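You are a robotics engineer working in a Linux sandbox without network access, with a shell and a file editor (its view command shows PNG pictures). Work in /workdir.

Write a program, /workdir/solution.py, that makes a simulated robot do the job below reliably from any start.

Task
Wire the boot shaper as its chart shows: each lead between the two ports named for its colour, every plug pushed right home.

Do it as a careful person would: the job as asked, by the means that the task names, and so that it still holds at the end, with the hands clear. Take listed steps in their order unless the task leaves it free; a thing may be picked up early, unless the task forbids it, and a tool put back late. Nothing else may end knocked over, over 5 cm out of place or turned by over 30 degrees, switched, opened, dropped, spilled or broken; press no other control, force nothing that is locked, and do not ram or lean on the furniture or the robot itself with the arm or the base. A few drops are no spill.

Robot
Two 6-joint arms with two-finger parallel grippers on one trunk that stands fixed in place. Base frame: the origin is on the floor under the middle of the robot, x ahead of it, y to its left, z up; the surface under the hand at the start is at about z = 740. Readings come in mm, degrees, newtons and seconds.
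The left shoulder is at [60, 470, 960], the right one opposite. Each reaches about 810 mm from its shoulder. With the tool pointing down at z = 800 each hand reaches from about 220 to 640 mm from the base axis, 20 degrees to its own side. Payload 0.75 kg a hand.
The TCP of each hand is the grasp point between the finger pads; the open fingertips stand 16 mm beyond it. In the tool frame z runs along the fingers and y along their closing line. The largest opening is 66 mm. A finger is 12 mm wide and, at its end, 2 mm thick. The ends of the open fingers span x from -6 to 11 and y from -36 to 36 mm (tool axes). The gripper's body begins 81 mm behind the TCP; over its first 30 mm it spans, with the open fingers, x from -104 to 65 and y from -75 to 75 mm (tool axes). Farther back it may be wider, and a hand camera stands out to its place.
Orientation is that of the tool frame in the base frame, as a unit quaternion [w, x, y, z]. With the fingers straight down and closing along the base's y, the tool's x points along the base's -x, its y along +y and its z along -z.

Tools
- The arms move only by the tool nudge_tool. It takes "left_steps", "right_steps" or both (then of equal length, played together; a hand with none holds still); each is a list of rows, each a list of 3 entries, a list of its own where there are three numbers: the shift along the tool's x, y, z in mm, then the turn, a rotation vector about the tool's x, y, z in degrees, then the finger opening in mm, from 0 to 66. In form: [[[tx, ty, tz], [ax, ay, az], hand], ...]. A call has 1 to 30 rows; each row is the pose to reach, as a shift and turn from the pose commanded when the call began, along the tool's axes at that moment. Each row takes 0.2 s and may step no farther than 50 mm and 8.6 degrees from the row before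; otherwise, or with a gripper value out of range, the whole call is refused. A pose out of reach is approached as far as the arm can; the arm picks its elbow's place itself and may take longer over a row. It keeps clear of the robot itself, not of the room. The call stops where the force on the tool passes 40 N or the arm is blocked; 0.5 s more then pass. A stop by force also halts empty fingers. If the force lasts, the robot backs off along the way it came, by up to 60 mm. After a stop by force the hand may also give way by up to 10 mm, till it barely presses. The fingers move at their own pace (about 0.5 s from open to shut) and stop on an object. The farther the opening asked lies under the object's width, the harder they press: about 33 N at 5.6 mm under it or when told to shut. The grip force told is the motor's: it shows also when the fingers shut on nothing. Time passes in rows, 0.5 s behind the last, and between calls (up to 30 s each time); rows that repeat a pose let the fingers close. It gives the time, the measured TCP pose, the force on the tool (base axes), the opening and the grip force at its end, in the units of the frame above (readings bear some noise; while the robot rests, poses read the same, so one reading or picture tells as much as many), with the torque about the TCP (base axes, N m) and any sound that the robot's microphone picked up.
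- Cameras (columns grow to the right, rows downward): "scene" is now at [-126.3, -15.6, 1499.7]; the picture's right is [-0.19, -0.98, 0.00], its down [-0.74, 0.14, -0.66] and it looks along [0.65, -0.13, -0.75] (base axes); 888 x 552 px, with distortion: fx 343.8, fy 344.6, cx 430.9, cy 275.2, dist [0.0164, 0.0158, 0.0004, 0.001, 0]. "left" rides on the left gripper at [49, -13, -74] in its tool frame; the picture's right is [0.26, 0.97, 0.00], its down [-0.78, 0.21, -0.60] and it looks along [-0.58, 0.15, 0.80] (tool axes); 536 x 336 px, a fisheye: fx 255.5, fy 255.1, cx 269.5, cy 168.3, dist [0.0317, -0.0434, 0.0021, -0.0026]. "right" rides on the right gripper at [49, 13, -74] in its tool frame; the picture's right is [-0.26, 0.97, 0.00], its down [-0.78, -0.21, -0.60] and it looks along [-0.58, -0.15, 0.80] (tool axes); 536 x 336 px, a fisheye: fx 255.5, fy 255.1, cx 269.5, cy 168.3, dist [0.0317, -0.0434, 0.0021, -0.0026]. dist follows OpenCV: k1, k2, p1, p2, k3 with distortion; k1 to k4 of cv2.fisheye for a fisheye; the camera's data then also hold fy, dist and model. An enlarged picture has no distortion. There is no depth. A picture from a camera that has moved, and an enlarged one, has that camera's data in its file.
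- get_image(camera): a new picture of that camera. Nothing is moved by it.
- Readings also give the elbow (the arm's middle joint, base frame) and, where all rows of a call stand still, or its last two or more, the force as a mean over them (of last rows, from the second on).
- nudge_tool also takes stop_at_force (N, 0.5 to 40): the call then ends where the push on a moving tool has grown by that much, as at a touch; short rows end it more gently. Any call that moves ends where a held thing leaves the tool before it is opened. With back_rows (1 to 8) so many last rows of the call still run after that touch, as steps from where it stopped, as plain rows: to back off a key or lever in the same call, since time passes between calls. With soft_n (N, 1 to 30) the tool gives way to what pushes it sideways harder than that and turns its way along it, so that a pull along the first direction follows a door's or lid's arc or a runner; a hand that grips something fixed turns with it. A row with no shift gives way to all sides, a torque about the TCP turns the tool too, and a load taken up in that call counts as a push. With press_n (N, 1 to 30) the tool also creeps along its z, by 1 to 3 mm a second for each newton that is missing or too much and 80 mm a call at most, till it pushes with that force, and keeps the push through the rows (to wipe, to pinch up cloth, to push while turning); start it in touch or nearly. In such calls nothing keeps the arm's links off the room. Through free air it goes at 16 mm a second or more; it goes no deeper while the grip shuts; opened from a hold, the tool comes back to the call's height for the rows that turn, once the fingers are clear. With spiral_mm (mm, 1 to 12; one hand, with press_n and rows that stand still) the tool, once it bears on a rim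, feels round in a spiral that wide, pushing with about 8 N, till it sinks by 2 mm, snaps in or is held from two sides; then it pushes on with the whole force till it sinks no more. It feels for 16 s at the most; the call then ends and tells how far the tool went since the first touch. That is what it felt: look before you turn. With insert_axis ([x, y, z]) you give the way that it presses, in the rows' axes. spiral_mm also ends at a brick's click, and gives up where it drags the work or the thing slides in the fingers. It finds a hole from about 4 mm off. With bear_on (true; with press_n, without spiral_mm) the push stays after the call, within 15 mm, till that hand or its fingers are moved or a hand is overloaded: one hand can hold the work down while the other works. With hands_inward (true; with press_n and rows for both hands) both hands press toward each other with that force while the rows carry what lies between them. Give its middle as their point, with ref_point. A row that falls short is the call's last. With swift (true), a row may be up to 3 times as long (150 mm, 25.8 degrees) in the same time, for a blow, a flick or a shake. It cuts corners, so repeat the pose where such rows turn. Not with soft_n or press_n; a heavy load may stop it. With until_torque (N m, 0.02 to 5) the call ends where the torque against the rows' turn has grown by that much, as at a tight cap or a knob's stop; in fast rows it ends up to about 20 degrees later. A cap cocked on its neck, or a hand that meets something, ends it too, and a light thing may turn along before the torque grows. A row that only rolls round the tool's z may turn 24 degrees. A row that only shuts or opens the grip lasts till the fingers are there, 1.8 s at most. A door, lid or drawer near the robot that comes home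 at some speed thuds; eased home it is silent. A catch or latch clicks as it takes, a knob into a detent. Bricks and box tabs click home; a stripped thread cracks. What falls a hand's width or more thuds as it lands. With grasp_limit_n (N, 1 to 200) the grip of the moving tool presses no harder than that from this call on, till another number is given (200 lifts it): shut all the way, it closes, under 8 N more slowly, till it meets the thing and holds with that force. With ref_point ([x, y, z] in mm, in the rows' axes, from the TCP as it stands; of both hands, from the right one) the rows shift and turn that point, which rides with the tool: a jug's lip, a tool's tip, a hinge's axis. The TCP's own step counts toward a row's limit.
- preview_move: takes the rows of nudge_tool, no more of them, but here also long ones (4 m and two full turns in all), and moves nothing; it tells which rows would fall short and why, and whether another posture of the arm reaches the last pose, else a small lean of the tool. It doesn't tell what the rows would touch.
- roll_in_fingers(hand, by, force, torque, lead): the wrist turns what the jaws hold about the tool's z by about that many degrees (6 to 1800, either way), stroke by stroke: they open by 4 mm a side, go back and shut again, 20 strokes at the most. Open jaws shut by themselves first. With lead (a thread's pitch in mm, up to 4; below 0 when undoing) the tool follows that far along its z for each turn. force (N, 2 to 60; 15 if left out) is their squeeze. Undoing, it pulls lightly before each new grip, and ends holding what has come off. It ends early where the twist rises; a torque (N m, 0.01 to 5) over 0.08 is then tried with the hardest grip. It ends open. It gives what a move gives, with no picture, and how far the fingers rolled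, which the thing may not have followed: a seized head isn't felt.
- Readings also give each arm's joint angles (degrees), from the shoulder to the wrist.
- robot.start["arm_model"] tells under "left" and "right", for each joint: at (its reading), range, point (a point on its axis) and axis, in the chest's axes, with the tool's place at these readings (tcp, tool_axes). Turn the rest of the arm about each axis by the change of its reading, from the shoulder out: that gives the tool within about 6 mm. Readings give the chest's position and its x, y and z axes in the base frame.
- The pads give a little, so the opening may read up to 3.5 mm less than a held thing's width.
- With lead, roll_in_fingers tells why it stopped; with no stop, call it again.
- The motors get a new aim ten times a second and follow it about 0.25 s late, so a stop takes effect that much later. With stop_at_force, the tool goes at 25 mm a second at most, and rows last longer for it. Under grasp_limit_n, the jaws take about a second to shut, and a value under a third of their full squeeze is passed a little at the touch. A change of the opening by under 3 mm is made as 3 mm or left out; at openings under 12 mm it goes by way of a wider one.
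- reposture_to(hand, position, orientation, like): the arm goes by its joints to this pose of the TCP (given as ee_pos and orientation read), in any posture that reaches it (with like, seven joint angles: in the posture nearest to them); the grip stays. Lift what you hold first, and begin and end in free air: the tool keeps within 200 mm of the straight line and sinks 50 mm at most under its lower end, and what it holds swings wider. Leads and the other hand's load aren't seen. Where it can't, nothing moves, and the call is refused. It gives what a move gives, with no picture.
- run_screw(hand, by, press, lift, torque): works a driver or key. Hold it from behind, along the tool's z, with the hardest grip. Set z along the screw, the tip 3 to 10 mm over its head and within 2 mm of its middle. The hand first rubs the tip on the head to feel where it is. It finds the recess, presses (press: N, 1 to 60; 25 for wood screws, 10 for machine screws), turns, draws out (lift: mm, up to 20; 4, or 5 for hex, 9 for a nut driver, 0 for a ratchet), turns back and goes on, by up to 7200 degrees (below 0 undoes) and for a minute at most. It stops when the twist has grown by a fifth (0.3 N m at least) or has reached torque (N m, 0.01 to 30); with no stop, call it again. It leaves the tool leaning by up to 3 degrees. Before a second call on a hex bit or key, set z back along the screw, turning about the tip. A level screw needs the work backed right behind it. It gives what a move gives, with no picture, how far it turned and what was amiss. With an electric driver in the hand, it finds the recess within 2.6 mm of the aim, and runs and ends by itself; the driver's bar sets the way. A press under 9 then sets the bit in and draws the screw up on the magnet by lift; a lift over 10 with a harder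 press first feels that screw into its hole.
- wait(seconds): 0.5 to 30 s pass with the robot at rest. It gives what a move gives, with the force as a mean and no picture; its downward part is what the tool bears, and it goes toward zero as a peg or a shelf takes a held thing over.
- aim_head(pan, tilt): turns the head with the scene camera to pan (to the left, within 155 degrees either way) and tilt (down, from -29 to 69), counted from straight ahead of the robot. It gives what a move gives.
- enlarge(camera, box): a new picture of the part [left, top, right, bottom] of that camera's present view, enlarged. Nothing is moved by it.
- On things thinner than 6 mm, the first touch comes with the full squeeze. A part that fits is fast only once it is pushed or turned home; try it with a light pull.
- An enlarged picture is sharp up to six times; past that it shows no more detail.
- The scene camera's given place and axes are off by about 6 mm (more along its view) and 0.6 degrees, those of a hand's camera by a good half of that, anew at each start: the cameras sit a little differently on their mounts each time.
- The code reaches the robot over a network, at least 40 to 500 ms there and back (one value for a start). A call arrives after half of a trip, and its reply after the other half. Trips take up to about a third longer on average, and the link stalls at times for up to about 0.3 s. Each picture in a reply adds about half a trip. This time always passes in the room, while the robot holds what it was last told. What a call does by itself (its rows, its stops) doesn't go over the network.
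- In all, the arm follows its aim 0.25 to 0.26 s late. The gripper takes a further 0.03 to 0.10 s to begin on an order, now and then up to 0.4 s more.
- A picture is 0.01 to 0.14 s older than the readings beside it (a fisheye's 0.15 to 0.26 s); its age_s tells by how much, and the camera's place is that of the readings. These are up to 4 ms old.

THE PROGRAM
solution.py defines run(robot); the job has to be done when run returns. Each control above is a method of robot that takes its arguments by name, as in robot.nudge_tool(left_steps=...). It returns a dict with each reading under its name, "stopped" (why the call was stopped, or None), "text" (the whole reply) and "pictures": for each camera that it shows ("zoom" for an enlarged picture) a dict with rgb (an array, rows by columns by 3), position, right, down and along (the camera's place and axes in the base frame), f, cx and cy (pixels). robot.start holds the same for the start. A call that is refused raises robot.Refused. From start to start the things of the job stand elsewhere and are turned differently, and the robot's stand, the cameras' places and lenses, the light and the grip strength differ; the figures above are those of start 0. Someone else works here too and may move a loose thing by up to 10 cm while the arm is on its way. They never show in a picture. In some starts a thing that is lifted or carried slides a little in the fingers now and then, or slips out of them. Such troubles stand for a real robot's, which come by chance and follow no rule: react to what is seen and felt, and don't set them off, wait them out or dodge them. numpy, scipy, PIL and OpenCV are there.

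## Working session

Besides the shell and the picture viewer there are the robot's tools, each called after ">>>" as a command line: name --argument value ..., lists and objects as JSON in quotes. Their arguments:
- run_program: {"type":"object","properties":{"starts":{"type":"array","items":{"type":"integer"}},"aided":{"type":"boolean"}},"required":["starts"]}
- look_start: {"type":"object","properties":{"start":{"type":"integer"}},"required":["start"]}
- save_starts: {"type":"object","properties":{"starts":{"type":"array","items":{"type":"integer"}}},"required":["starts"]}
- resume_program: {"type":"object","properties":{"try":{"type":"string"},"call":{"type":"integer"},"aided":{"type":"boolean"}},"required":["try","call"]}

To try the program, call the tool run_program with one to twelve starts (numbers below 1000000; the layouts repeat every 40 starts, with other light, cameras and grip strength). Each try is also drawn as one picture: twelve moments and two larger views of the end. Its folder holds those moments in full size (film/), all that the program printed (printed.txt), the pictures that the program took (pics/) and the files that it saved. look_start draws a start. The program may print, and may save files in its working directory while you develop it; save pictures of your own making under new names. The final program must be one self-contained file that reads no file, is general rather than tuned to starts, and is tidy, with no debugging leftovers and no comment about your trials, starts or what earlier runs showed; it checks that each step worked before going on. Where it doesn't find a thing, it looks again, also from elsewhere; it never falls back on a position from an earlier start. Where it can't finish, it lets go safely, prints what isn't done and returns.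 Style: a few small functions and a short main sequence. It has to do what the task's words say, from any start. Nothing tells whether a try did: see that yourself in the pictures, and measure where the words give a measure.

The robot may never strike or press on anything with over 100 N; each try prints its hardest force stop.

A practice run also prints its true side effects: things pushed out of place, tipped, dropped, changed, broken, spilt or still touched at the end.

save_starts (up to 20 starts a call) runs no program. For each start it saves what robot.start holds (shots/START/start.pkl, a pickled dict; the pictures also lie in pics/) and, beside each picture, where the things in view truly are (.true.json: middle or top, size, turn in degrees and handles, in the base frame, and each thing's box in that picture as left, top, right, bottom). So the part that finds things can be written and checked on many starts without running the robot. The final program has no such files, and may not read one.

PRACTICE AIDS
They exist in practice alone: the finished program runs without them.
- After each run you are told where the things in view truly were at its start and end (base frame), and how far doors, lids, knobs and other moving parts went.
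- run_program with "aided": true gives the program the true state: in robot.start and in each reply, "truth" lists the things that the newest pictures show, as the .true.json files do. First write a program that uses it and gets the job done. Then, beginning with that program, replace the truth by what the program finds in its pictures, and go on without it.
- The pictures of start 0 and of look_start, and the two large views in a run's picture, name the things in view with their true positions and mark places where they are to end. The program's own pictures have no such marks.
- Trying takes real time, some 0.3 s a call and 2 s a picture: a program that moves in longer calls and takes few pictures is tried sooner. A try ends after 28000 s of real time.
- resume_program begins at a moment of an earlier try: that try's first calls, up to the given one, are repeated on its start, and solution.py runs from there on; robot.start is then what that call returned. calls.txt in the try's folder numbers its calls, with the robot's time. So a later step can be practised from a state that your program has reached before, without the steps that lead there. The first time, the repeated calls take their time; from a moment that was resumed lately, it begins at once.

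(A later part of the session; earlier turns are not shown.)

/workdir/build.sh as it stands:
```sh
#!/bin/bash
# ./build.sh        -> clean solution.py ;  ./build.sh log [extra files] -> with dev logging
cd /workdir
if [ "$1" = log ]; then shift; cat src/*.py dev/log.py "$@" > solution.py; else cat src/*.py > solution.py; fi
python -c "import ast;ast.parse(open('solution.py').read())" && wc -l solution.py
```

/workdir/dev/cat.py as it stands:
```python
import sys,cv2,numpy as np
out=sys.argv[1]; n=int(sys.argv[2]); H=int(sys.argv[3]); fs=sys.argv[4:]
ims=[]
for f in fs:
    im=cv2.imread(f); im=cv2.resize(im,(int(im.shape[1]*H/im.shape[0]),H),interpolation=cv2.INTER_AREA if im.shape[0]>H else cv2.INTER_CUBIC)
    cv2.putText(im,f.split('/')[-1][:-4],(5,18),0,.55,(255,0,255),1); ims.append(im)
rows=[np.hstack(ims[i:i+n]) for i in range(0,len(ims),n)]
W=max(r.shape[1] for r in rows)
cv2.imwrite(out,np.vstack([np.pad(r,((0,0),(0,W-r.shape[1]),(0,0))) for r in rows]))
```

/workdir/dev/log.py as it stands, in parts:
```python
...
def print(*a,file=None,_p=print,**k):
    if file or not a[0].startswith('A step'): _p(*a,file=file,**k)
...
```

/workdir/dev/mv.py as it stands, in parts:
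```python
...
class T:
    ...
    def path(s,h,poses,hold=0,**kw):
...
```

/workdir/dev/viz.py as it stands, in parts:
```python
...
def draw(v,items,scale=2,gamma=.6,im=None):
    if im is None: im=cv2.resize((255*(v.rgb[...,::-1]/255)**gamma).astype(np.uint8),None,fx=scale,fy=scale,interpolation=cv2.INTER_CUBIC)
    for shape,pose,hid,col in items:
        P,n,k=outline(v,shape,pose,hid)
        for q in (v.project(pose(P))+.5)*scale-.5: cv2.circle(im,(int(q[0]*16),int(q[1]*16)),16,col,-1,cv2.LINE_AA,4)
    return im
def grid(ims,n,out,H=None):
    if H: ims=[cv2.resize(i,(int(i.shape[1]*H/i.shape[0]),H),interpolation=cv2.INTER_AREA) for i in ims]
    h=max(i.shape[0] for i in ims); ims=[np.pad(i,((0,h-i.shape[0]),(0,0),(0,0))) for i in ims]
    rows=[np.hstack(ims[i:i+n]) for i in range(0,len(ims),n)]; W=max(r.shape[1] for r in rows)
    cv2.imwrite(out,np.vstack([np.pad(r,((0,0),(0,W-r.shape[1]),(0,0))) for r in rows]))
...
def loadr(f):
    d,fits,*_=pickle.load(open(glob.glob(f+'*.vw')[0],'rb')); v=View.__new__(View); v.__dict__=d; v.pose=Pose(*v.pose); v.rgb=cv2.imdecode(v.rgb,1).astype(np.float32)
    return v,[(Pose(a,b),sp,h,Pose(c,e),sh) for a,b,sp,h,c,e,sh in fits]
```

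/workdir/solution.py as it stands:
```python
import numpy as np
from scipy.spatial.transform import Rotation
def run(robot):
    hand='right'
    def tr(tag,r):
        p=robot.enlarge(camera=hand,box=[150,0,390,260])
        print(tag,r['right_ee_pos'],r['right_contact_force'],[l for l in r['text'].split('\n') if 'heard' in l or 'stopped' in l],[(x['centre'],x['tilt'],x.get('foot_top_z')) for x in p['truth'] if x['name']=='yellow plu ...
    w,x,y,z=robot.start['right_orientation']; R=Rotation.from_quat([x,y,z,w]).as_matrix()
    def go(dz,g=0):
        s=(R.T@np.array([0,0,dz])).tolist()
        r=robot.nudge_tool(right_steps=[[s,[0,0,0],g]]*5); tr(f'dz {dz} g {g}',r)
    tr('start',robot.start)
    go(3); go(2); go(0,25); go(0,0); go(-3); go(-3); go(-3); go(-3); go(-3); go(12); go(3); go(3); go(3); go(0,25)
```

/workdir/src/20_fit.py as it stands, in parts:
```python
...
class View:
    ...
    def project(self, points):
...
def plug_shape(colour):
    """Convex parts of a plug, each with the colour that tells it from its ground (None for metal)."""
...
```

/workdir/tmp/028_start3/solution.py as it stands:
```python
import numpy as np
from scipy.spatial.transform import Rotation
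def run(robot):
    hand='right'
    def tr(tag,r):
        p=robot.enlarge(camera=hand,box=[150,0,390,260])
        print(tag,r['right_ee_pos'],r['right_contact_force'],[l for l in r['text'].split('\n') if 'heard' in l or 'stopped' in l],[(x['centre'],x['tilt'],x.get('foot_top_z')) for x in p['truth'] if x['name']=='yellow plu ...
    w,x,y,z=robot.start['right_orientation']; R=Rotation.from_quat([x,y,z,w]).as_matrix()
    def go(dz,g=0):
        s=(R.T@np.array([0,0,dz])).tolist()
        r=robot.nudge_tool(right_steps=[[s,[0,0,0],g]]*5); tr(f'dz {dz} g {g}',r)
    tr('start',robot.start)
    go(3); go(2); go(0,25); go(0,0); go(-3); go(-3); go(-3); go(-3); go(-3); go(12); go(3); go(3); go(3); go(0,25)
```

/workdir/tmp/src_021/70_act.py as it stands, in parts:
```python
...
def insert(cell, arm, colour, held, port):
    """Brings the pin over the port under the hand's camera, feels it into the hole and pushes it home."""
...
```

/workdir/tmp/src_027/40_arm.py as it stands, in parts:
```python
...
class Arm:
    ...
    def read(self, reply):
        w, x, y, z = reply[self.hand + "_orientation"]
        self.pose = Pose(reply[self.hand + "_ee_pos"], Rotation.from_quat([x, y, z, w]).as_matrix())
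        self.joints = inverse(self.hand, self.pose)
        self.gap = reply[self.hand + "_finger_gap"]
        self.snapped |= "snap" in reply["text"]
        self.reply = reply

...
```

```bash
cd /workdir && cat src/70* src/90* dev/log.py
```

```text
# ---------------------------------------------------------------- handling a plug

SWAYS = ((0, 0), (0, 0), (7, 0), (-7, 0), (0, 7), (0, -7))
FORCES = (21, 25, 29, 32, 32)
GIVE = 0.15  # mm to a newton that the arm bends without its readings showing it
SHOULDER_GRIP = (-26.5, 0, 0)
LOOSE = 4  # N: a squeeze that lets a plug swivel between the fingers


def find_plug(arm, colour, guess):
    """The lying plug as the hand's camera shows it round about guess, or None. It may stand on its pin's tip."""
    view = arm.look()
    ray = unit(guess.p - view.pose.p)
    guesses = [pose @ Pose(R=about(1, pitch)) for depth, pitch in ((8, 0), (0, 0), (-8, 0), (-8, 20), (-14, 42))
               for pose in swung(guess.shifted(depth * ray))]
    pose, rating = sight(view, colour, guesses, arm.fingers(), (3, 2, 4, 3, 6, 4))
    return level(pose) if rating @ WEIGHTS > 2.2 and angle(level(pose).R[:, 0], guess.R[:, 0]) < 30 else None


def find_cable(cell, arm, colour, guess):
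    """The piece of cable nearest to guess that the hand's camera shows, or None."""
    view, grid = arm.look(), plane(guess.p[:2] - 70, guess.p[:2] + 70, guess.p[2])
    pieces = [Pose(piece.p, axes(piece.R[:, 0] * np.sign(piece.R[:, 0] @ guess.R[:, 0]), UP))
              for piece in cable_poses(grid[cell.trace(view, grid, arm.fingers())[colour] > 0])]
    return cheapest((distance(piece.p, guess.p) + angle(piece.R[:, 0], guess.R[:, 0]) / 2, piece) for piece in pieces
                    if angle(piece.R[:, 0], guess.R[:, 0]) < 35)[1]


def locate(cell, arm, move, guess):
    """The move's target as the hand's camera shows it."""
    colour = move.grasp.colour
    seen = find_cable(cell, arm, colour, guess) if move.by_cable else find_plug(arm, colour, guess)
    if seen is None or distance(seen.p, move.target.p) > 50:
        cell.misses.append((colour, move.target))
        raise Trouble("it is not where it was seen")
    return seen


def pick(cell, arm, move):
    """Closes in on the move's target under the hand's camera and takes it. Returns how far off it lay."""
    arm.opening = move.grasp.opening
    cell.travel(arm, move.target @ move.grasp.tool @ Pose((0, 0, -BACK)))
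    seen = locate(cell, arm, move, move.target)
    grasp = adjusted(cell, arm.hand, move.target, move.grasp, seen)
    arm.opening = grasp.opening
    arm.glide((seen @ grasp.tool @ Pose((0, 0, -25))).shifted(10 * UP), step=15)
    seen = locate(cell, arm, move, seen)
    cell.shifts.append(cell.shift + seen.p - move.target.p)
    arm.glide((seen @ grasp.tool).shifted(10 * UP), step=10, free=False)
    arm.touch_down(seen @ grasp.tool)
    arm.grip(0)
    if arm.gap > 1.38 * WIDTH[grasp.colour] or arm.gap < 2 and grasp.rear in (BODY, NECK) and not move.by_cable:
        raise Trouble(f"the fingers closed to {arm.gap} mm")
    return (seen.p - move.target.p) * (1, 1, 0)


def lift(arm):
    arm.glide((arm.pose @ Pose((0, 0, -20))).shifted(25 * UP))


def set_down(cell, arm, spot):
    """Carries what the hand holds to this tool pose and presses it on the bench, held so loosely that it lies flat."""
    rise = spot.R[:, 2] / spot.R[2, 2]
    cell.travel(arm, spot.shifted(18 * rise + 27 * UP), load=np.array([0, 0, 45]))
    arm.glide(spot.shifted(18 * rise))
    arm.grip(0, LOOSE)
    arm.touch_down(spot, rise)


def let_go(arm, colour):
    """Opens the fingers and draws them off along their length."""
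    arm.grip(min(max(arm.gap + 4, WIDTH[colour] + 13), 66))
    arm.glide(arm.pose @ Pose((0, 0, -55)), step=12, free=False)


def find_port(cell, view, port):
    """The port's disc in the hand's picture, told from its neighbours by the pattern of all ports; None if in doubt."""
    names, matches = sorted(PORTS, key=lambda name: name != port), []
    for y in range(-56, 57, 28):
        rig, contrasts = match_rig(view, cell.rig.shifted((0, y, 0)), (15, 12, 10, 2, 2, 3), names)
        disc = rig @ Pose((*PORTS[port], DECK))
        matches.append(((distance(disc.p, cell.port(port).p) / 45) ** 2 - np.tanh(2 * contrasts).sum(), disc, contrasts[0]))
    cost, disc, contrast = cheapest(matches)
    rival = cheapest(match for match in matches if distance(match[1].p, disc.p) > 35)[0]
    return disc if contrast > 0.3 and rival > cost + 0.8 else None


def follow_disc(view, guess, spread, hiding, afield):
    """The disc's pose and the share of its rim that is seen; where that is small, it may be looked for farther afield."""
    spread, ray = (spread, spread, spread, 2.5, 2.5, 0.1), unit(guess.p - view.pose.p)
    fits = [fit(view, DISC, guess, spread, hiding)]
    if afield and fits[0][1] < 0.9:
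        radius = int(9 * view.f[0] / np.linalg.norm(guess.p - view.pose.p))
        starts = seek(view, DISC, [guess.shifted(depth * ray) for depth in range(-30, 31, 6)], hiding, radius)
        fits += [fit(view, DISC, start, spread, hiding) for start in starts[:3]]
    pose, shares = max(fits, key=lambda found: found[1][0] - np.linalg.norm(found[0].p - guess.p) / 200)
    return pose, shares[0]


class Insertion:
    """A plug in the fingers and the port that it goes into, both as the hand's camera last showed them."""

    def __init__(self, cell, arm, colour, port):
        self.cell, self.arm, self.colour, self.port, self.pin = cell, arm, colour, port, PIN[colour]
        self.held, self.disc, self.standing, self.azimuth = Grasp(colour).tool.inv, cell.port(port), None, None

    def tool(self, gap):
        """The tool's pose that holds the plug upright over its hole, this far from home."""
        return upright(self.disc, self.azimuth, gap) @ self.held.inv

    def offset(self, x):
        """Where this point of the plug's axis is, from the middle of the disc."""
        return self.disc.inv(self.arm.pose(self.held((x, 0, 0))))

    def gap(self):
        return self.offset(HALF_BODY)[2]

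    def check_grip(self):
        if self.arm.gap < 2:
            raise Trouble("the plug slipped out of the fingers")

    def see_hold(self):
        """Finds how the plug lies in the fingers, and tells whether it can go into the port like that."""
        self.check_grip()
        arm = self.arm
        guesses = [arm.pose @ self.held @ Pose((-d, 0, d), about(1, pitch)) for d in (-6, 0, 6, 12) for pitch in range(-24, 25, 12)]
        pose, rating = sight(arm.look(), self.colour, guesses, arm.fingers(), (3, 1.5, 3, 3, 6, 2))
        self.held = arm.pose.inv @ pose
        along, _, above = self.held.inv(PAD)
        return rating @ WEIGHTS > 2.2 and 35 < angle(self.held.R[:, 0], UP) < 66 and along < 8 and -10 < above < 7.5

    def look(self, spread=1.2, box=(150, 0, 390, 260)):
        """Follows the disc and the plug, which has either stayed in the fingers or stayed in the hole, in a new picture."""
        arm, shape, free = self.arm, plug_shape(self.colour), self.gap() > self.pin
        view, side, plug = arm.look(box), spread if arm.opening else 0.7, arm.pose @ self.held
        self.disc, share = follow_disc(view, self.disc, spread + 2, arm.fingers() + [plug(part) for part, _ in shape], free)
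        fits = [fit(view, shape, guess, (spread, side, spread, 1, 2 * spread, 1.5 * side), arm.fingers(),
                    keep=lambda points: self.disc.inv(guess(points))[:, 2] > 1)
                for guess in [plug] + ([] if free else [self.disc @ self.standing])]
        plug, shares = max(fits, key=lambda found: found[1] @ WEIGHTS)
        self.held, self.standing = arm.pose.inv @ plug, self.disc.inv @ plug
        if shares[0] < 0.4 or share < 0.5 and free:
            raise Trouble("the plug or the port is not to be seen")

    def approach(self):
        """Carries the plug to just over its port."""
        arm, cell = self.arm, self.cell
        self.azimuth = stance(cell, arm.hand, self.port, self.held)[1]
        if self.azimuth is None:
            raise Trouble("the hand cannot get at the port")
        outward = np.sign(PORTS[self.port][1]) or np.sign(SHOULDERS[arm.hand][1])
        lookout = upright(self.disc, self.azimuth) @ Grasp(self.colour, 44).tool @ Pose((22, 0, -110))
        for side in (35, -25, 70):
            cell.travel(arm, lookout @ Pose((0, side * outward, 0)), load=self.held((HALF_BODY + self.pin, 0, 0)))
            self.check_grip()
            if disc := find_port(cell, arm.look(None), self.port):
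                break
        else:
            raise Trouble(f"{self.port} cannot be told from its neighbours")
        self.disc = disc
        self.look(2.5, (110, 0, 430, 260))
        arm.glide(self.tool(self.pin + 14).shifted(-10 * heading(self.azimuth)))
        self.look(1.5)

    def align(self, ahead):
        """Brings the pin's tip just over the hole, or this far beyond it."""
        shift = ahead * heading(self.azimuth)
        for _ in range(4):
            self.arm.glide(self.tool(self.pin + 3).shifted(shift), step=5)
            self.check_grip()
            self.look()
            if np.linalg.norm((self.offset(HALF_BODY + self.pin) - shift @ self.disc.R)[:2]) < 1.3:
                break
        return shift

    def enter(self):
        """Puts the pin into the hole, trying a little nearer and farther where it lands on the rim."""
        for ahead in (0, 0, 1.2, -1.2, 2.2, -2.2):
            shift = self.align(ahead)
            tool = self.tool(self.pin - 8).shifted(shift)
            self.arm.glide(tool, step=2, free=False)
            for force in (6, 14):
                self.arm.push(tool, -force * UP)
                self.look(2)
                if self.gap() < self.pin - 5 or self.arm.snapped:
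                    return True
                if self.gap() > self.pin - 2:
                    break
        return False

    def sliding(self, since):
        """Whether the fingers have slid along the plug since they held it so, or would meet the deck before it is home."""
        tips = self.disc.inv(self.tool(0)(np.vstack([part for part, _ in finger_shape(self.arm.gap)])))
        return tips[:, 2].min() < 1 or (self.held.inv(PAD) - since.inv(PAD))[0] > 7

    def press(self, entry, force, sway=(0, 0)):
        """Pushes the plug down its hole from where the tool entered it. True once it has snapped home."""
        arm, down = self.arm, -self.disc.R[:, 2]
        depth = (arm.pose.p - entry.p) @ down + max(self.gap() - self.pin / 3, 0) + GIVE * force
        arm.push(entry.shifted(depth * down), np.r_[sway, 0] + force * down)
        if not arm.snapped:
            self.look(2)
        return arm.snapped

    def seat(self):
        """Sways the plug under a light push until it slides, then pushes harder and harder until it snaps home."""
        entry, held = self.arm.pose, self.held
        for sway in SWAYS:
            if self.press(entry, 15, sway) or self.sliding(held) or self.gap() < 0.3 * self.pin + 1:
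                entry = self.arm.pose if any(sway) else entry
                break
        for force in FORCES:
            if self.arm.snapped or self.sliding(held) or self.gap() > self.pin:
                break
            self.press(entry, force)
        self.arm.relax()

    def take_neck(self):
        """Leaves the plug standing in its hole and takes it by the neck, so that the fingers bear on its shoulders."""
        arm, R = self.arm, self.tool(0).R
        arm.grip(WIDTH[self.colour] + 12)
        for _ in range(4):
            arm.glide(Pose((self.disc @ self.standing)(SHOULDER_GRIP) - R @ PAD, R), step=5)
            self.held = arm.pose.inv @ self.disc @ self.standing
            self.look(2.5)
            if np.abs(self.held.inv(PAD) - SHOULDER_GRIP).max() < 1.8:
                break
        arm.grip(0)
        self.look(2.5)

    def run(self):
        self.arm.snapped = False
        self.approach()
        try:
            for _ in range(4):
                if self.gap() > self.pin - 2:
                    if not self.enter():
                        break
                else:
                    self.take_neck()
                self.seat()
                if self.arm.snapped:
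                    return
            raise Trouble(f"the plug did not go home in {self.port}")
        finally:
            if self.arm.snapped:
                self.cell.home.add(self.port)
                let_go(self.arm, self.colour)
            else:
                self.arm.glide(self.tool(self.pin + 20), step=5, free=False)


# ---------------------------------------------------------------- the job

MOST_MOVES = 50


def next_lead(cell):
    """The lead to work on: one that is half done, else one that no other lies over; one that gives trouble waits."""
    todo = [colour for colour in CHART if cell.open_ports(colour)]

    def rank(colour):
        covering = sum(lies_over(cell.cables[other], cell.cables[colour]) for other in todo if other != colour)
        return cell.tries[colour] // 7, len(cell.open_ports(colour)), covering

    return min(todo, key=rank)


def choose_move(cell, colour):
    """The next move for this lead, from the head's pictures or else from the hands'."""
    cell.confirm(colour)
    plan, seen = Plan(cell, colour), len(cell.loose[colour])
    if seen < len(plan.ports) == 2 and cell.tries[colour] % 3 and (move := plan.tug()):
        return move
    if not seen and (cell.tries[colour] % 3 != 1 or not plan.tug()):
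        cell.search(colour)
    return plan.plug_move() or plan.tug()


def carry_out(cell, arm, move):
    colour = move.grasp.colour
    spot = (move.spot or move.target @ move.grasp.tool).shifted(pick(cell, arm, move))
    if not move.port:
        lift(arm)
        set_down(cell, arm, spot)
        return let_go(arm, colour)
    for flatten in (move.spot is not None, True):
        if flatten:
            lift(arm)
            set_down(cell, arm, spot)
            arm.grip(0)
        lift(arm)
        insertion = Insertion(cell, arm, colour, move.port)
        if insertion.see_hold():
            return insertion.run()
    raise Trouble("the plug lies askew in the fingers")


def recover(cell, arm, move):
    """Lays down what the hand still holds in the air, and clears the hand."""
    try:
        if arm.opening == 0 and arm.gap > 2 and arm.pose.p[2] > move.target.p[2] + 30:
            set_down(cell, arm, move.spot or move.target @ move.grasp.tool)
    finally:
        let_go(arm, move.grasp.colour)


def advance(cell):
    """Looks over the bench and takes one lead a step on."""
    cell.survey()
    colour = next_lead(cell)
    cell.tries[colour] += 1
    move = choose_move(cell, colour)
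    if move is None:
        raise Trouble(f"no way to take the {colour} lead")
    try:
        carry_out(cell, cell.arms[move.hand], move)
    except (Trouble, cell.robot.Refused):
        recover(cell, cell.arms[move.hand], move)
        raise
    finally:
        cell.taken.append(move.target @ move.grasp.tool)


def attempt(step, cell):
    """Runs a step and tells whether it worked."""
    try:
        step(cell)
    except (Trouble, cell.robot.Refused) as trouble:
        print(f"A step failed: {trouble}")
        return False
    return True


def run(robot):
    cell = Cell(robot)
    if any(attempt(Cell.prepare, cell) for _ in range(2)):
        for _ in range(MOST_MOVES):
            if len(cell.home) < len(PORTS):
                attempt(advance, cell)
    attempt(Cell.clear, cell)
    for colour in CHART:
        for port in cell.open_ports(colour):
            print(f"Not done: the {colour} lead is not home in {port}.")


# ================= dev logging (monkeypatches; not part of the final program)
import pickle, time as _time, traceback
np.set_printoptions(precision=1,suppress=True,linewidth=250)
_L=open('log.txt','w',buffering=1); _S={'n':0,'t':0,'truth':None,'fits':[],'col':'red','real':_time.time()}
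def log(*a): print(f"{_S['t']:6.1f}",*a,file=_L)
def _f(p):
    if p is None: return 'None'
    return f"({p.p[0]:.0f},{p.p[1]:.0f},{p.p[2]:.0f} y{np.degrees(np.arctan2(p.R[1,0],p.R[0,0])):.0f} p{np.degrees(np.arcsin(p.R[2,0])):.0f})"
def _tr(col):
    return ' '.join(f"{np.array(x['centre']).astype(int).tolist()}t{x.get('tilt')}" for x in (_S['truth'] or []) if x['name']==col+' plug')
class _Spy:
    def __init__(s,r): s._r=r
    def __getattr__(s,k):
        v=getattr(s._r,k)
        if k in('start','Refused') or not callable(v): return v
        def call(**kw):
            r=v(**kw); _S['t']=r.get('t',_S['t'])
            if r.get('pictures') and 'truth' in r: _S['truth']=r['truth']
            ex=[l for l in r['text'].split('\n') if not l.startswith(('t:','left_','right_','chest','head','left joints','right joints','stops so far'))]
            if ex and (k not in('enlarge','get_image') or 'heard' in r['text']): log('     !',' | '.join(ex).replace('; the commanded pose now lies on the row\'s line, as far along as the tool got','').replace('the force on the tool','F').replace('; the commanded pose is now the measured one','').replace('(the readings are from after the stop)','').replace('F changed by as much as was asked','touch')[:260])
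            return r
        return call
def _save(view,tag,items,marks=()):
    _S['n']+=1; name=f"v{_S['n']:03d}_{_S['col']}_{tag}"
    im=(255*(view.rgb[...,::-1]/255)**.7).astype(np.uint8).copy()
    for shape,pose,hid,col in items:
        for q in view.project(pose(outline(view,shape,pose,hid)[0]))[::2]: cv2.circle(im,(int(q[0]*16),int(q[1]*16)),14,col,-1,cv2.LINE_AA,4)
    for p,col in marks:
        q=view.project(p)
        if np.abs(q).max()<5000: cv2.drawMarker(im,(int(q[0]),int(q[1])),col,cv2.MARKER_CROSS,7)
    cv2.imwrite(name+'.jpg',im)
    d=dict(view.__dict__); d['pose']=(view.pose.p,view.pose.R); d['rgb']=cv2.imencode('.png',view.rgb.astype(np.uint8))[1]
    pickle.dump((d,[(g.p,g.R,sp,h,r.p,r.R,sh) for _,g,sp,h,r,sh in _S['fits']],_S.pop('extra',None)),open(name+'.vw','wb'))
    _S['fits'].clear()
    return name[:4]
_fit=fit
def fit(view,shape,guess,spread,hiding=(),**k):
    r=_fit(view,shape,guess,spread,hiding,**k); _S['view']=view; _S['fits'].append((shape,guess,spread,hiding,r[0],r[1])); return r
def _wrap(owner,name,after=None,before=None,always=False):
    f=owner[name] if isinstance(owner,dict) else getattr(owner,name)
    def g(*a,**k):
        if before: before(*a,**k)
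        try: r=f(*a,**k)
        except Exception:
            if always: after(None,*a,**k)
            raise
        if after: after(r,*a,**k)
        return r
    if isinstance(owner,dict): owner[name]=g
    else: setattr(owner,name,g)
_G=globals(); _clear=lambda *a,**k:_S['fits'].clear()
_wrap(Arm,'look',lambda r,*a,**k:_S.__setitem__('view',r))
def _a_sight(r,view,colour,guesses,hiding=(),spread=None):
    p,s=r; _S['rating']=s
    if spread:
        guess=guesses[10] if len(guesses)>20 else guesses[7]; _S['extra']=(guess.p,guess.R,hiding)
        _S['vn']=_save(view,'sight' if len(guesses)>20 else 'held',[(plug_shape(colour),p,hiding,(255,255,0) if s@WEIGHTS>2.2 else (0,0,255))])
        if len(guesses)>20: log('   sight',_S['vn'],_f(p),'d',p.p-guess.p,np.round(s*100).astype(int))
    else: _S.setdefault('conf',[]).append(f"{_f(p)}{s@WEIGHTS:.1f}/{s[0]:.2f}")
_wrap(_G,'sight',_a_sight,_clear)
def _a_cable(r,cell,arm,colour,guess):
    _S['extra']=(guess.p,guess.R,arm.fingers())
    log('   cable',_save(_S['view'],'cable',[],[(guess.p,(0,0,255))]+([(r((x,0,0)),(255,255,0)) for x in (-8,0,8)] if r else [])),_f(r),'guess',_f(guess))
_wrap(_G,'find_cable',_a_cable)
def _heldtxt(I,sh):
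    d=Grasp(I.colour).tool@I.held; return f"pad {I.held.inv(PAD)} tilt {angle(I.held.R[:,0],UP):.0f} rot {turn_vector(d.R).round().astype(int)} {np.round(sh*100).astype(int)}"
_wrap(Insertion,'see_hold',lambda r,I:log('   held',_S['vn'],r,_heldtxt(I,_S['rating']),'gap',I.arm.gap))
def _a_look(r,I,*a,**k):
    D=[f for f in _S['fits'] if f[0] is DISC]; H=[f for f in _S['fits'] if f[0] is not DISC]
    if not H: return
    sh,g,sp,h,p,s=next(f for f in D if f[4] is I.disc); g=D[0][1]; P=I.arm.pose@I.held; hf=max(H,key=lambda f:f[5]@WEIGHTS)
    if len(D)>1: log('   SEEK',[int(f[5][0]*100) for f in D])
    log('   look',_save(_S['view'],'disc',[(sh,p,h,(0,0,255)),(hf[0],hf[4],hf[3],(255,255,0))]),_heldtxt(I,hf[5]),'disc d',p.p-g.p,int(s[0]*100),'tip',I.offset(14+I.pin)[:2],'gap %.1f'%I.gap(),'lean',(-(p.inv@P).R[:2,0]*57.3).round().astype(int),'tz',[(int(x['centre'][2]),x.get('tilt')) for x in (_S['truth'] or []) if x['name']==I.colour+' plug' and np.hypot(*(np.array(x['centre'])-p.p)[:2])<60])
_wrap(Insertion,'look',_a_look,_clear,True)
_wrap(Arm,'push',lambda r,arm,pose,force:log('    push',np.round(force).astype(int),'err',arm.pose.p-pose.p,'F',arm.reply[arm.hand+'_contact_force'],'g',arm.gap))
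_wrap(Insertion,'enter',lambda r,I:log('  ENTERED',r,'az',I.azimuth,'q',I.arm.joints.astype(int)))
_wrap(Insertion,'run',lambda r,I:log('INSERTED',I.port,I.port in I.cell.home,'true',_tr(I.colour)))
_mr=match_rig
def match_rig(*a,**k):
    r=_mr(*a,**k); _S.setdefault('rigs',[]).append(r); return r
def _a_port(r,cell,view,port):
    ms=[(rig((*PORTS[port],DECK))-cell.port(port).p,np.tanh(2*c).sum()) for rig,c in _S['rigs'][-5:]]
    if r is None: log('   DOUBT'); r=cell.port(port)
    _S['extra']=(cell.rig.p,cell.rig.R,port,set(cell.home))
    log('   port',_save(view,'port',[],[(r((*(np.array(PORTS[n])-PORTS[port]),0)),(0,0,255) if n==port else (255,255,0)) for n in PORTS]),port,'off',r.p-cell.port(port).p,' '.join(f"{o[1]:.0f}:{s:.2f}" for o,s in ms))
_wrap(_G,'find_port',_a_port)
_wrap(Arm,'calibrate',lambda r,a:log('calib',a.hand,a.camera_error,np.round(max(f[5].sum() for f in _S['fits']),2),_save(_S['view'],'cal',[(finger_shape(a.gap),a.pose@Pose(a.camera_error),(),(255,255,0))])),_clear)
def _a_follow(r,a,route,*x,**k):
    g=forward(a.hand,route[-1]); e=a.pose.p-g.p
    if np.linalg.norm(e)>(6 if len(route)<8 else 14) and 'stop_at_force' not in k: log('     move',len(route),a.pose.p,'err',e,'rot',turn_vector(a.pose.R@g.R.T),'sag',a.sag,'' if k.get('free',True) else 'touch')
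_wrap(Arm,'follow',_a_follow)
_wrap(Arm,'touch_down',lambda r,a,p,*x:log('    down',a.pose.p,'err',a.pose.p-p.p,'F',a.reply[a.hand+'_contact_force'],'dt %.1f'%(_S['t']-_S['t0']),'g',a.gap),lambda *a:_S.__setitem__('t0',_S['t']))
_wrap(Arm,'grip',lambda r,a,o,sq=200:log('     grip',round(o),sq,'->',a.gap,a.reply[a.hand+'_finger_force'],a.pose.p))
def _a_lead(r,c): _S['col']=r
_wrap(_G,'next_lead',_a_lead)
def _a_confirm(r,c,colour,view=None):
    n=_save(view or c.view,'scene',[(plug_shape(k),p,(),(255,0,255) if k!=colour else (255,255,0)) for k in c.loose for p in c.loose[k]])
    log('SURVEY' if view is None else 'SEARCH',n,colour,' '.join(_f(p) for p in c.loose[colour]),'| true',_tr(colour))
    log('   conf',' '.join(_S.pop('conf',[])))
_wrap(Cell,'confirm',_a_confirm)
def _a_best(r,c,colour):
    if r: log('PLAN',r.hand,'CABLE'*r.by_cable,_f(r.target),f"t{r.grasp.tilt}/{r.grasp.turned}{'' if r.grasp.rear==BODY else 'r%d'%r.grasp.rear} c{r.grasp.cost:.0f} ->",_f(r.spot@(Grasp(colour) if r.port else r.grasp.squared).tool.inv) if r.spot else '',r.port or '')
_wrap(_G,'choose_move',_a_best)
_wrap(_G,'adjusted',lambda r,c,h,t,g,s:r is g or log('   adjusted c%.0f'%r.cost))
_wrap(Insertion,'take_neck',None,lambda *a:log('  NECK'))
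_wrap(_G,'recover',None,lambda *a:log('  RECOVER',repr(__import__('sys').exc_info()[1])[:150]))
_adv=advance
def advance(cell):
    try:
        cell.clear()
        pickle.dump((cell.home,cell.tries,cell.shift,cell.shifts,(cell.rig.p,cell.rig.R),{h:(a.sag,a.camera_error,a.opening) for h,a in cell.arms.items()}),open(f"state_{_S['t']:.1f}.pkl",'wb'))
        _adv(cell)
    except Exception as e:
        log('TROUBLE',repr(e)[:200])
        if not isinstance(e,Trouble):
            log(traceback.format_exc())
            if not isinstance(e,cell.robot.Refused): raise
        _S['bad']=_S.get('bad',0)+(.3 if 'no way' in repr(e) else 1)
        if _S['bad']>=_S.get('cap',8): raise _Enough()
        raise Trouble('')
    if sum(cell.tries.values())>=28 and len(cell.home)<10: raise _Enough()
class _Enough(Exception): pass
def print(*a,file=None,_p=print,**k):
    if file or not a[0].startswith('A step'): _p(*a,file=file,**k)
_run=run
def run(robot):
    try: _run(_Spy(robot))
    except _Enough: log('CAPPED')
    except Exception: log('CRASH',traceback.format_exc()); print('CRASH',traceback.format_exc()[-600:])
    log('END real',int(_time.time()-_S['real']))
```

```bash
cd /workdir && cat dev/t40.py dev/t41.py dev/replay.py dev/ed.py; ls runs | tail -20
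```

```text
exec(open('/workdir/dev/viz.py').read())
import sys,os,time
for f in sys.argv[2:]: exec(open(f).read())
col=sys.argv[1]
files=sorted(glob.glob(f'runs/02[5-9]_*/v*_{col}_sight.vw'))
if col!='black': files=files[::3]
class A:
    def look(s): return s.v
    def fingers(s): return s.h
res=[];ims=[]; _s=sight
def sight(*a,**k):
    global last; last=_s(*a,**k); return last
for f in files:
    v=loadr(f[:-3])[0]; gp,gR,h=pickle.load(open(f,'rb'))[2]; a=A(); a.v=v; a.h=h
    r=find_plug(a,col,level(Pose(gp,gR))); p,s=last; res.append(s)
    if s[0]<.85 or r is None:
        im=draw(v,[(plug_shape(col),p,h,(255,255,0) if r else (0,0,255))],1); u=np.clip(v.project(p.p).astype(int),110,425); im=im[u[1]-110:u[1]+110,u[0]-110:u[0]+110].copy()
        cv2.putText(im,f[6:8]+f[14:22].replace('_','')+' '+str((s*100).astype(int)),(2,12),0,.4,(0,255,255)); ims.append(im)
res=np.array(res); print(len(res),'mean',res.mean(0),'body<.85',(res[:,0]<.85).sum(),'<.7',(res[:,0]<.7).sum())
if ims: grid(ims[:40],8,'tmp/a.png')
exec(open('/workdir/dev/replay.py').read())
for f in sys.argv[1:]: exec(open(f).read())
ims=[]; ranks=[]
for d in sorted(glob.glob('runs/02[5-9]_*')+glob.glob('runs/03*')):
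    if not glob.glob(d+'/state_*'): continue
    done=set()
    for l in open(d+'/log.txt'):
        p=l.split()
        if len(p)>3 and p[1]=='SURVEY' and p[3]=='black':
            true=[np.array(list(map(int,m))) for m in re.findall(r'\[(-?\d+), (-?\d+), (\d+)\]t(\d+)',l.split('| true')[1])]
            true=[t for t in true if t[2]<780 and t[0]>235]
            key=str(true)
            if key in done: continue
            done.add(key)
            t0=max(x for x in (float(f.split('_')[-1][:-4]) for f in glob.glob(d+'/state_*')) if x<=float(p[0])+.05)
            c,col=replay(d[5:],t0); cs=c.candidates(c.view,'black')
            for t in true:
                r=next((k for k,q in enumerate(cs) if np.hypot(*(q.p-t[:3])[:2])<24),9); ranks.append(r)
                if r>=len(true):
                    g=c.bench(746); tv=top_view(c.view,g); im=(255*(tv[...,::-1]/255)**.7).astype(np.uint8).copy()
                    for k,q in enumerate(cs[:6]):
                        u=(q.p-g[0,0])[[1,0]]; cv2.arrowedLine(im,tuple(u.astype(int).tolist()),tuple((u+18*q.R[[1,0],0]).astype(int).tolist()),(0,0,255)); cv2.putText(im,str(k),tuple((u+(8,-8)).astype(int).tolist()),0,.4,(0,255,255))
                    u=(t[:3]-g[0,0])[[1,0]].astype(int); im=np.pad(im,((150,150),(150,150),(0,0)))[u[1]+50:u[1]+250,u[0]:u[0]+300]
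                    im=cv2.resize(im,None,fx=1.5,fy=1.5); cv2.putText(im,f'{d[5:]} {p[2]} r{r}',(2,12),0,.5,(255,0,255)); ims.append(im)
print(np.bincount(ranks)); grid(ims[:16],4,'tmp/a.png')
# replay(run, t): Cell as at the survey of that time
exec(open('/workdir/dev/viz.py').read())
import re,sys,time
yaw=lambda p:int(np.degrees(np.arctan2(p.R[1,0],p.R[0,0])))
F=lambda p:p and f"({p.p[0]:.0f},{p.p[1]:.0f},{p.p[2]:.0f} y{yaw(p)})"
class Rb: pass
def replay(run,t):
    d='/workdir/runs/'+run; st=min(glob.glob(d+'/state_*'),key=lambda f:abs(float(f.split('_')[-1][:-4])-t)); t=float(st.split('_')[-1][:-4])
    line=next(l for l in open(d+'/log.txt') if ' SURVEY ' in l and float(l.split()[0])>=t-.05); p=line.split()
    rb=Rb(); rb.start=pickle.load(open('/workdir/shots/0/start.pkl','rb')); c=Cell(rb)
    c.home,c.tries,c.shift,c.shifts,rig,_=pickle.load(open(st,'rb'))[:6]; c.rig=Pose(*rig)
    if c.shifts: c.rig=c.rig.shifted(np.median(c.shifts,0)*(1,1,0)-c.shift)
    c.view=loadr(f'{d}/{p[2]}')[0]; col=p[3]
    c.loose={k:c.candidates(c.view,k)[:len(c.open_ports(k))] for k in CHART}; c.cables=c.trace(c.view,c.bench(BENCH+2))
    c.loose[col]=[Pose((x,y,z),about(2,a)) for x,y,z,a in (map(float,m) for m in re.findall(r'\((-?\d+),(-?\d+),(\d+) y(-?\d+)',line))]
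    return c,col
def show(m):
    if m is None: return 'None'
    if m.grasp.kind is None: return f'{m.hand} SWEEP {F(m.target)} c{m.grasp.cost} z{(m.target@m.grasp.tool).R[:,2]} -> {F(m.spot@m.grasp.tool.inv)}'
    g=m.grasp; return f"{m.hand} {'CABLE ' if m.by_cable else ''}{F(m.target)} t{g.tilt}/{g.turned} r{g.rear} c{g.cost:.0f} -> {F(m.spot and m.spot@g.squared.tool.inv)} {m.port}"
def sub(f,a,b,n=1):
    import glob
    f=glob.glob('/workdir/src/'+f+'*')[0] if not '/' in f else '/workdir/'+f
    s=open(f).read(); assert s.count(a)==n,(f,a,s.count(a)); open(f,'w').write(s.replace(a,b))
025_start22
025_start31
025_start36
025_start5
025_start9
026_start12
026_start31
027_start1
027_start10
027_start12
027_start18
027_start2
027_start22
027_start3
027_start31
027_start4
027_start6
027_start8
027_start9
028_start3
```

```bash
cd /workdir && head -30 dev/viz.py; ./build.sh; (time python dev/t40.py red) 2>&1 | grep -v "^$\|user\|sys" ; cp tmp/a.png tmp/r.png; for c in blue green yellow; do python dev/t40.py $c; cp tmp/a.png tmp/$c.png; done
```

```text
import glob,pickle,json
for _f in sorted(glob.glob('/workdir/src/[1-8]*.py')): exec(compile(open(_f).read(),_f,'exec'))
np.set_printoptions(precision=2,suppress=True,linewidth=170)
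def loadv(f):
    if f.endswith('.pkl'): return View(list(pickle.load(open(f,'rb'))['pictures'].values())[0])
    p=json.load(open(f[:-4]+'.json')); p['rgb']=cv2.imread(f)[...,::-1]; return View(p)
def draw(v,items,scale=2,gamma=.6,im=None):
    if im is None: im=cv2.resize((255*(v.rgb[...,::-1]/255)**gamma).astype(np.uint8),None,fx=scale,fy=scale,interpolation=cv2.INTER_CUBIC)
    for shape,pose,hid,col in items:
        P,n,k=outline(v,shape,pose,hid)
        for q in (v.project(pose(P))+.5)*scale-.5: cv2.circle(im,(int(q[0]*16),int(q[1]*16)),16,col,-1,cv2.LINE_AA,4)
    return im
def grid(ims,n,out,H=None):
    if H: ims=[cv2.resize(i,(int(i.shape[1]*H/i.shape[0]),H),interpolation=cv2.INTER_AREA) for i in ims]
    h=max(i.shape[0] for i in ims); ims=[np.pad(i,((0,h-i.shape[0]),(0,0),(0,0))) for i in ims]
    rows=[np.hstack(ims[i:i+n]) for i in range(0,len(ims),n)]; W=max(r.shape[1] for r in rows)
    cv2.imwrite(out,np.vstack([np.pad(r,((0,0),(0,W-r.shape[1]),(0,0))) for r in rows]))
def tool(r,h):
    q=r[h+'_orientation']; return Pose(r[h+'_ee_pos'],Rotation.from_quat([q[1],q[2],q[3],q[0]]).as_matrix())
def loadw(f):
    v=View.__new__(View); v.__dict__=pickle.load(open(f,'rb')); v.pose=Pose(*v.pose); return v
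def loadr(f):
    d,fits,*_=pickle.load(open(glob.glob(f+'*.vw')[0],'rb')); v=View.__new__(View); v.__dict__=d; v.pose=Pose(*v.pose); v.rgb=cv2.imdecode(v.rgb,1).astype(np.float32)
    return v,[(Pose(a,b),sp,h,Pose(c,e),sh) for a,b,sp,h,c,e,sh in fits]
1397 solution.py
35 mean [0.99 0.95 0.98] body<.85 1 <.7 1
real	0m23.203s
33 mean [0.99 0.96 0.96] body<.85 0 <.7 0
41 mean [0.97 0.92 0.91] body<.85 1 <.7 1
35 mean [0.99 0.93 0.96] body<.85 0 <.7 0
```

```bash
cd /workdir && cat > dev/t42.py <<'EOF'
exec(open('/workdir/dev/viz.py').read())
import collections
files=sorted(glob.glob('runs/027_*/v*_disc.vw'))[::5]
D=collections.defaultdict(list); ims=[]
for f in files:
    col=f.split('_')[-2]; v,fits=loadr(f[:-3])
    g,sp,h,r,sh=fits[0]
    if len(sp)!=6 or sp[5]!=0.1: continue
    p,s=fit(v,DISC,g,sp,h); D['disc'].append((np.linalg.norm(p.p-r.p),s[0],sh[0]))
    disc=r
    g,sp,h,r,sh=max([x for x in fits if len(x[4])==3],key=lambda x:x[4]@WEIGHTS)
    q,s=fit(v,plug_shape(col),g,sp,h,keep=lambda pts:disc.inv(g(pts))[:,2]>1)
    tip=(14+PIN[col],0,0); e=np.linalg.norm(q(tip)-r(tip)); D[col].append((e,s[0],sh[0]))
    if e>2.5 or np.linalg.norm(p.p-disc.p)>2.5:
        im=draw(v,[(plug_shape(col),r,h,(0,0,255)),(plug_shape(col),q,h,(255,255,0)),(DISC,disc,(),(0,0,255)),(DISC,p,(),(255,255,0))],1); u=np.clip(v.project(disc.p).astype(int)-(0,50),130,min(im.shape[:2])-130)
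        ims.append(im[u[1]-130:u[1]+130,u[0]-130:u[0]+130])
for k,a in D.items():
    a=np.array(a); print(k,len(a),'diff pct',np.percentile(a[:,0],[50,90,99]),'share new/old',a[:,1:].mean(0),'min',a[:,1:].min(0))
if ims: grid(ims[:12],6,'tmp/a.png')
print(len(ims))
EOF
python dev/t42.py
```

```text
disc 144 diff pct [0.02 0.13 1.93] share new/old [0.98 0.98] min [0.47 0.47]
red 33 diff pct [0.08 0.28 0.86] share new/old [0.89 0.95] min [0.56 0.77]
blue 34 diff pct [0.12 0.75 2.  ] share new/old [0.92 0.99] min [0.42 0.86]
yellow 33 diff pct [0.09 0.34 2.5 ] share new/old [0.89 0.98] min [0.3  0.77]
green 19 diff pct [0.09 0.32 0.89] share new/old [0.78 0.97] min [0.55 0.82]
black 25 diff pct [0.13 0.43 1.15] share new/old [0.93 0.94] min [0.64 0.66]
3
```

```bash
cd /workdir && diff tmp/src_027/20* src/20*; diff tmp/src_027/30* src/30*
```

```text
101c101
<     """Edge strength, 0 to 1, along each normal."""
---
>     """Edge strength, 0 to 1, along each normal. The soft edges of shadows count for little."""
110,112c110,112
<         slope[rows] = np.maximum(fall, 0) if colour else np.abs(fall)
<     slope /= level
<     return slope / (ndimage.maximum_filter1d(slope, 9, axis=1) + 0.008)
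---
>         slope[rows] = np.maximum(fall, -{None: 1, "black": 0.6}.get(colour, 0) * fall)
>     sharp = (slope - ndimage.grey_opening(slope, (1, 11))) / level
>     return sharp / (ndimage.maximum_filter1d(sharp, 9, axis=1) + 0.015)
52a53,54
>     if colour == "black":
>         paint = np.clip(3 * paint - 0.25, 0, 0.7)
86a89
>         paint = paint - ndimage.gaussian_filter(paint, 3)
```

```bash
cd /workdir && python - <<'EOF'
import sys; sys.path.insert(0,'dev'); from ed import sub
sub('20','''        slope[rows] = np.maximum(fall, -{None: 1, "black": 0.6}.get(colour, 0) * fall)
    sharp = (slope - ndimage.grey_opening(slope, (1, 11))) / level
    return sharp / (ndimage.maximum_filter1d(sharp, 9, axis=1) + 0.015)
''','''        edge = np.maximum(fall, -{None: 1, "black": 0.6}.get(colour, 0) * fall)
        slope[rows] = 0.55 * (edge - ndimage.grey_opening(edge, (1, 11))) if colour in (None, "black") else edge
    slope /= level
    return slope / (ndimage.maximum_filter1d(slope, 9, axis=1) + 0.008)
''')
sub('20','The soft edges of shadows count for little.','Where there is no colour to go by, soft edges are taken for shadows.')
EOF
python dev/t42.py; cp tmp/a.png tmp/b.png; python dev/t40.py black;  python dev/t40.py green
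```

```text
disc 144 diff pct [0.02 0.13 1.92] share new/old [0.98 0.98] min [0.47 0.47]
red 33 diff pct [0.04 0.24 0.3 ] share new/old [0.96 0.95] min [0.77 0.77]
blue 34 diff pct [0.06 0.3  2.  ] share new/old [0.99 0.99] min [0.86 0.86]
yellow 33 diff pct [0.09 0.33 2.  ] share new/old [0.98 0.98] min [0.77 0.77]
green 19 diff pct [0.07 0.18 0.21] share new/old [0.97 0.97] min [0.82 0.82]
black 25 diff pct [0.13 0.43 1.22] share new/old [0.93 0.94] min [0.64 0.66]
3
96 mean [0.83 0.85 0.93] body<.85 38 <.7 24
41 mean [0.98 0.93 0.94] body<.85 2 <.7 1
```

```bash
cd /workdir && python dev/t40.py black; python dev/cat.py tmp/c.png 1 0 tmp/a.png 2>/dev/null; python -c "
import cv2; a=cv2.imread('tmp/a.png'); print(a.shape)"
```

```text
96 mean [0.83 0.85 0.93] body<.85 38 <.7 24
(1100, 1760, 3)
```

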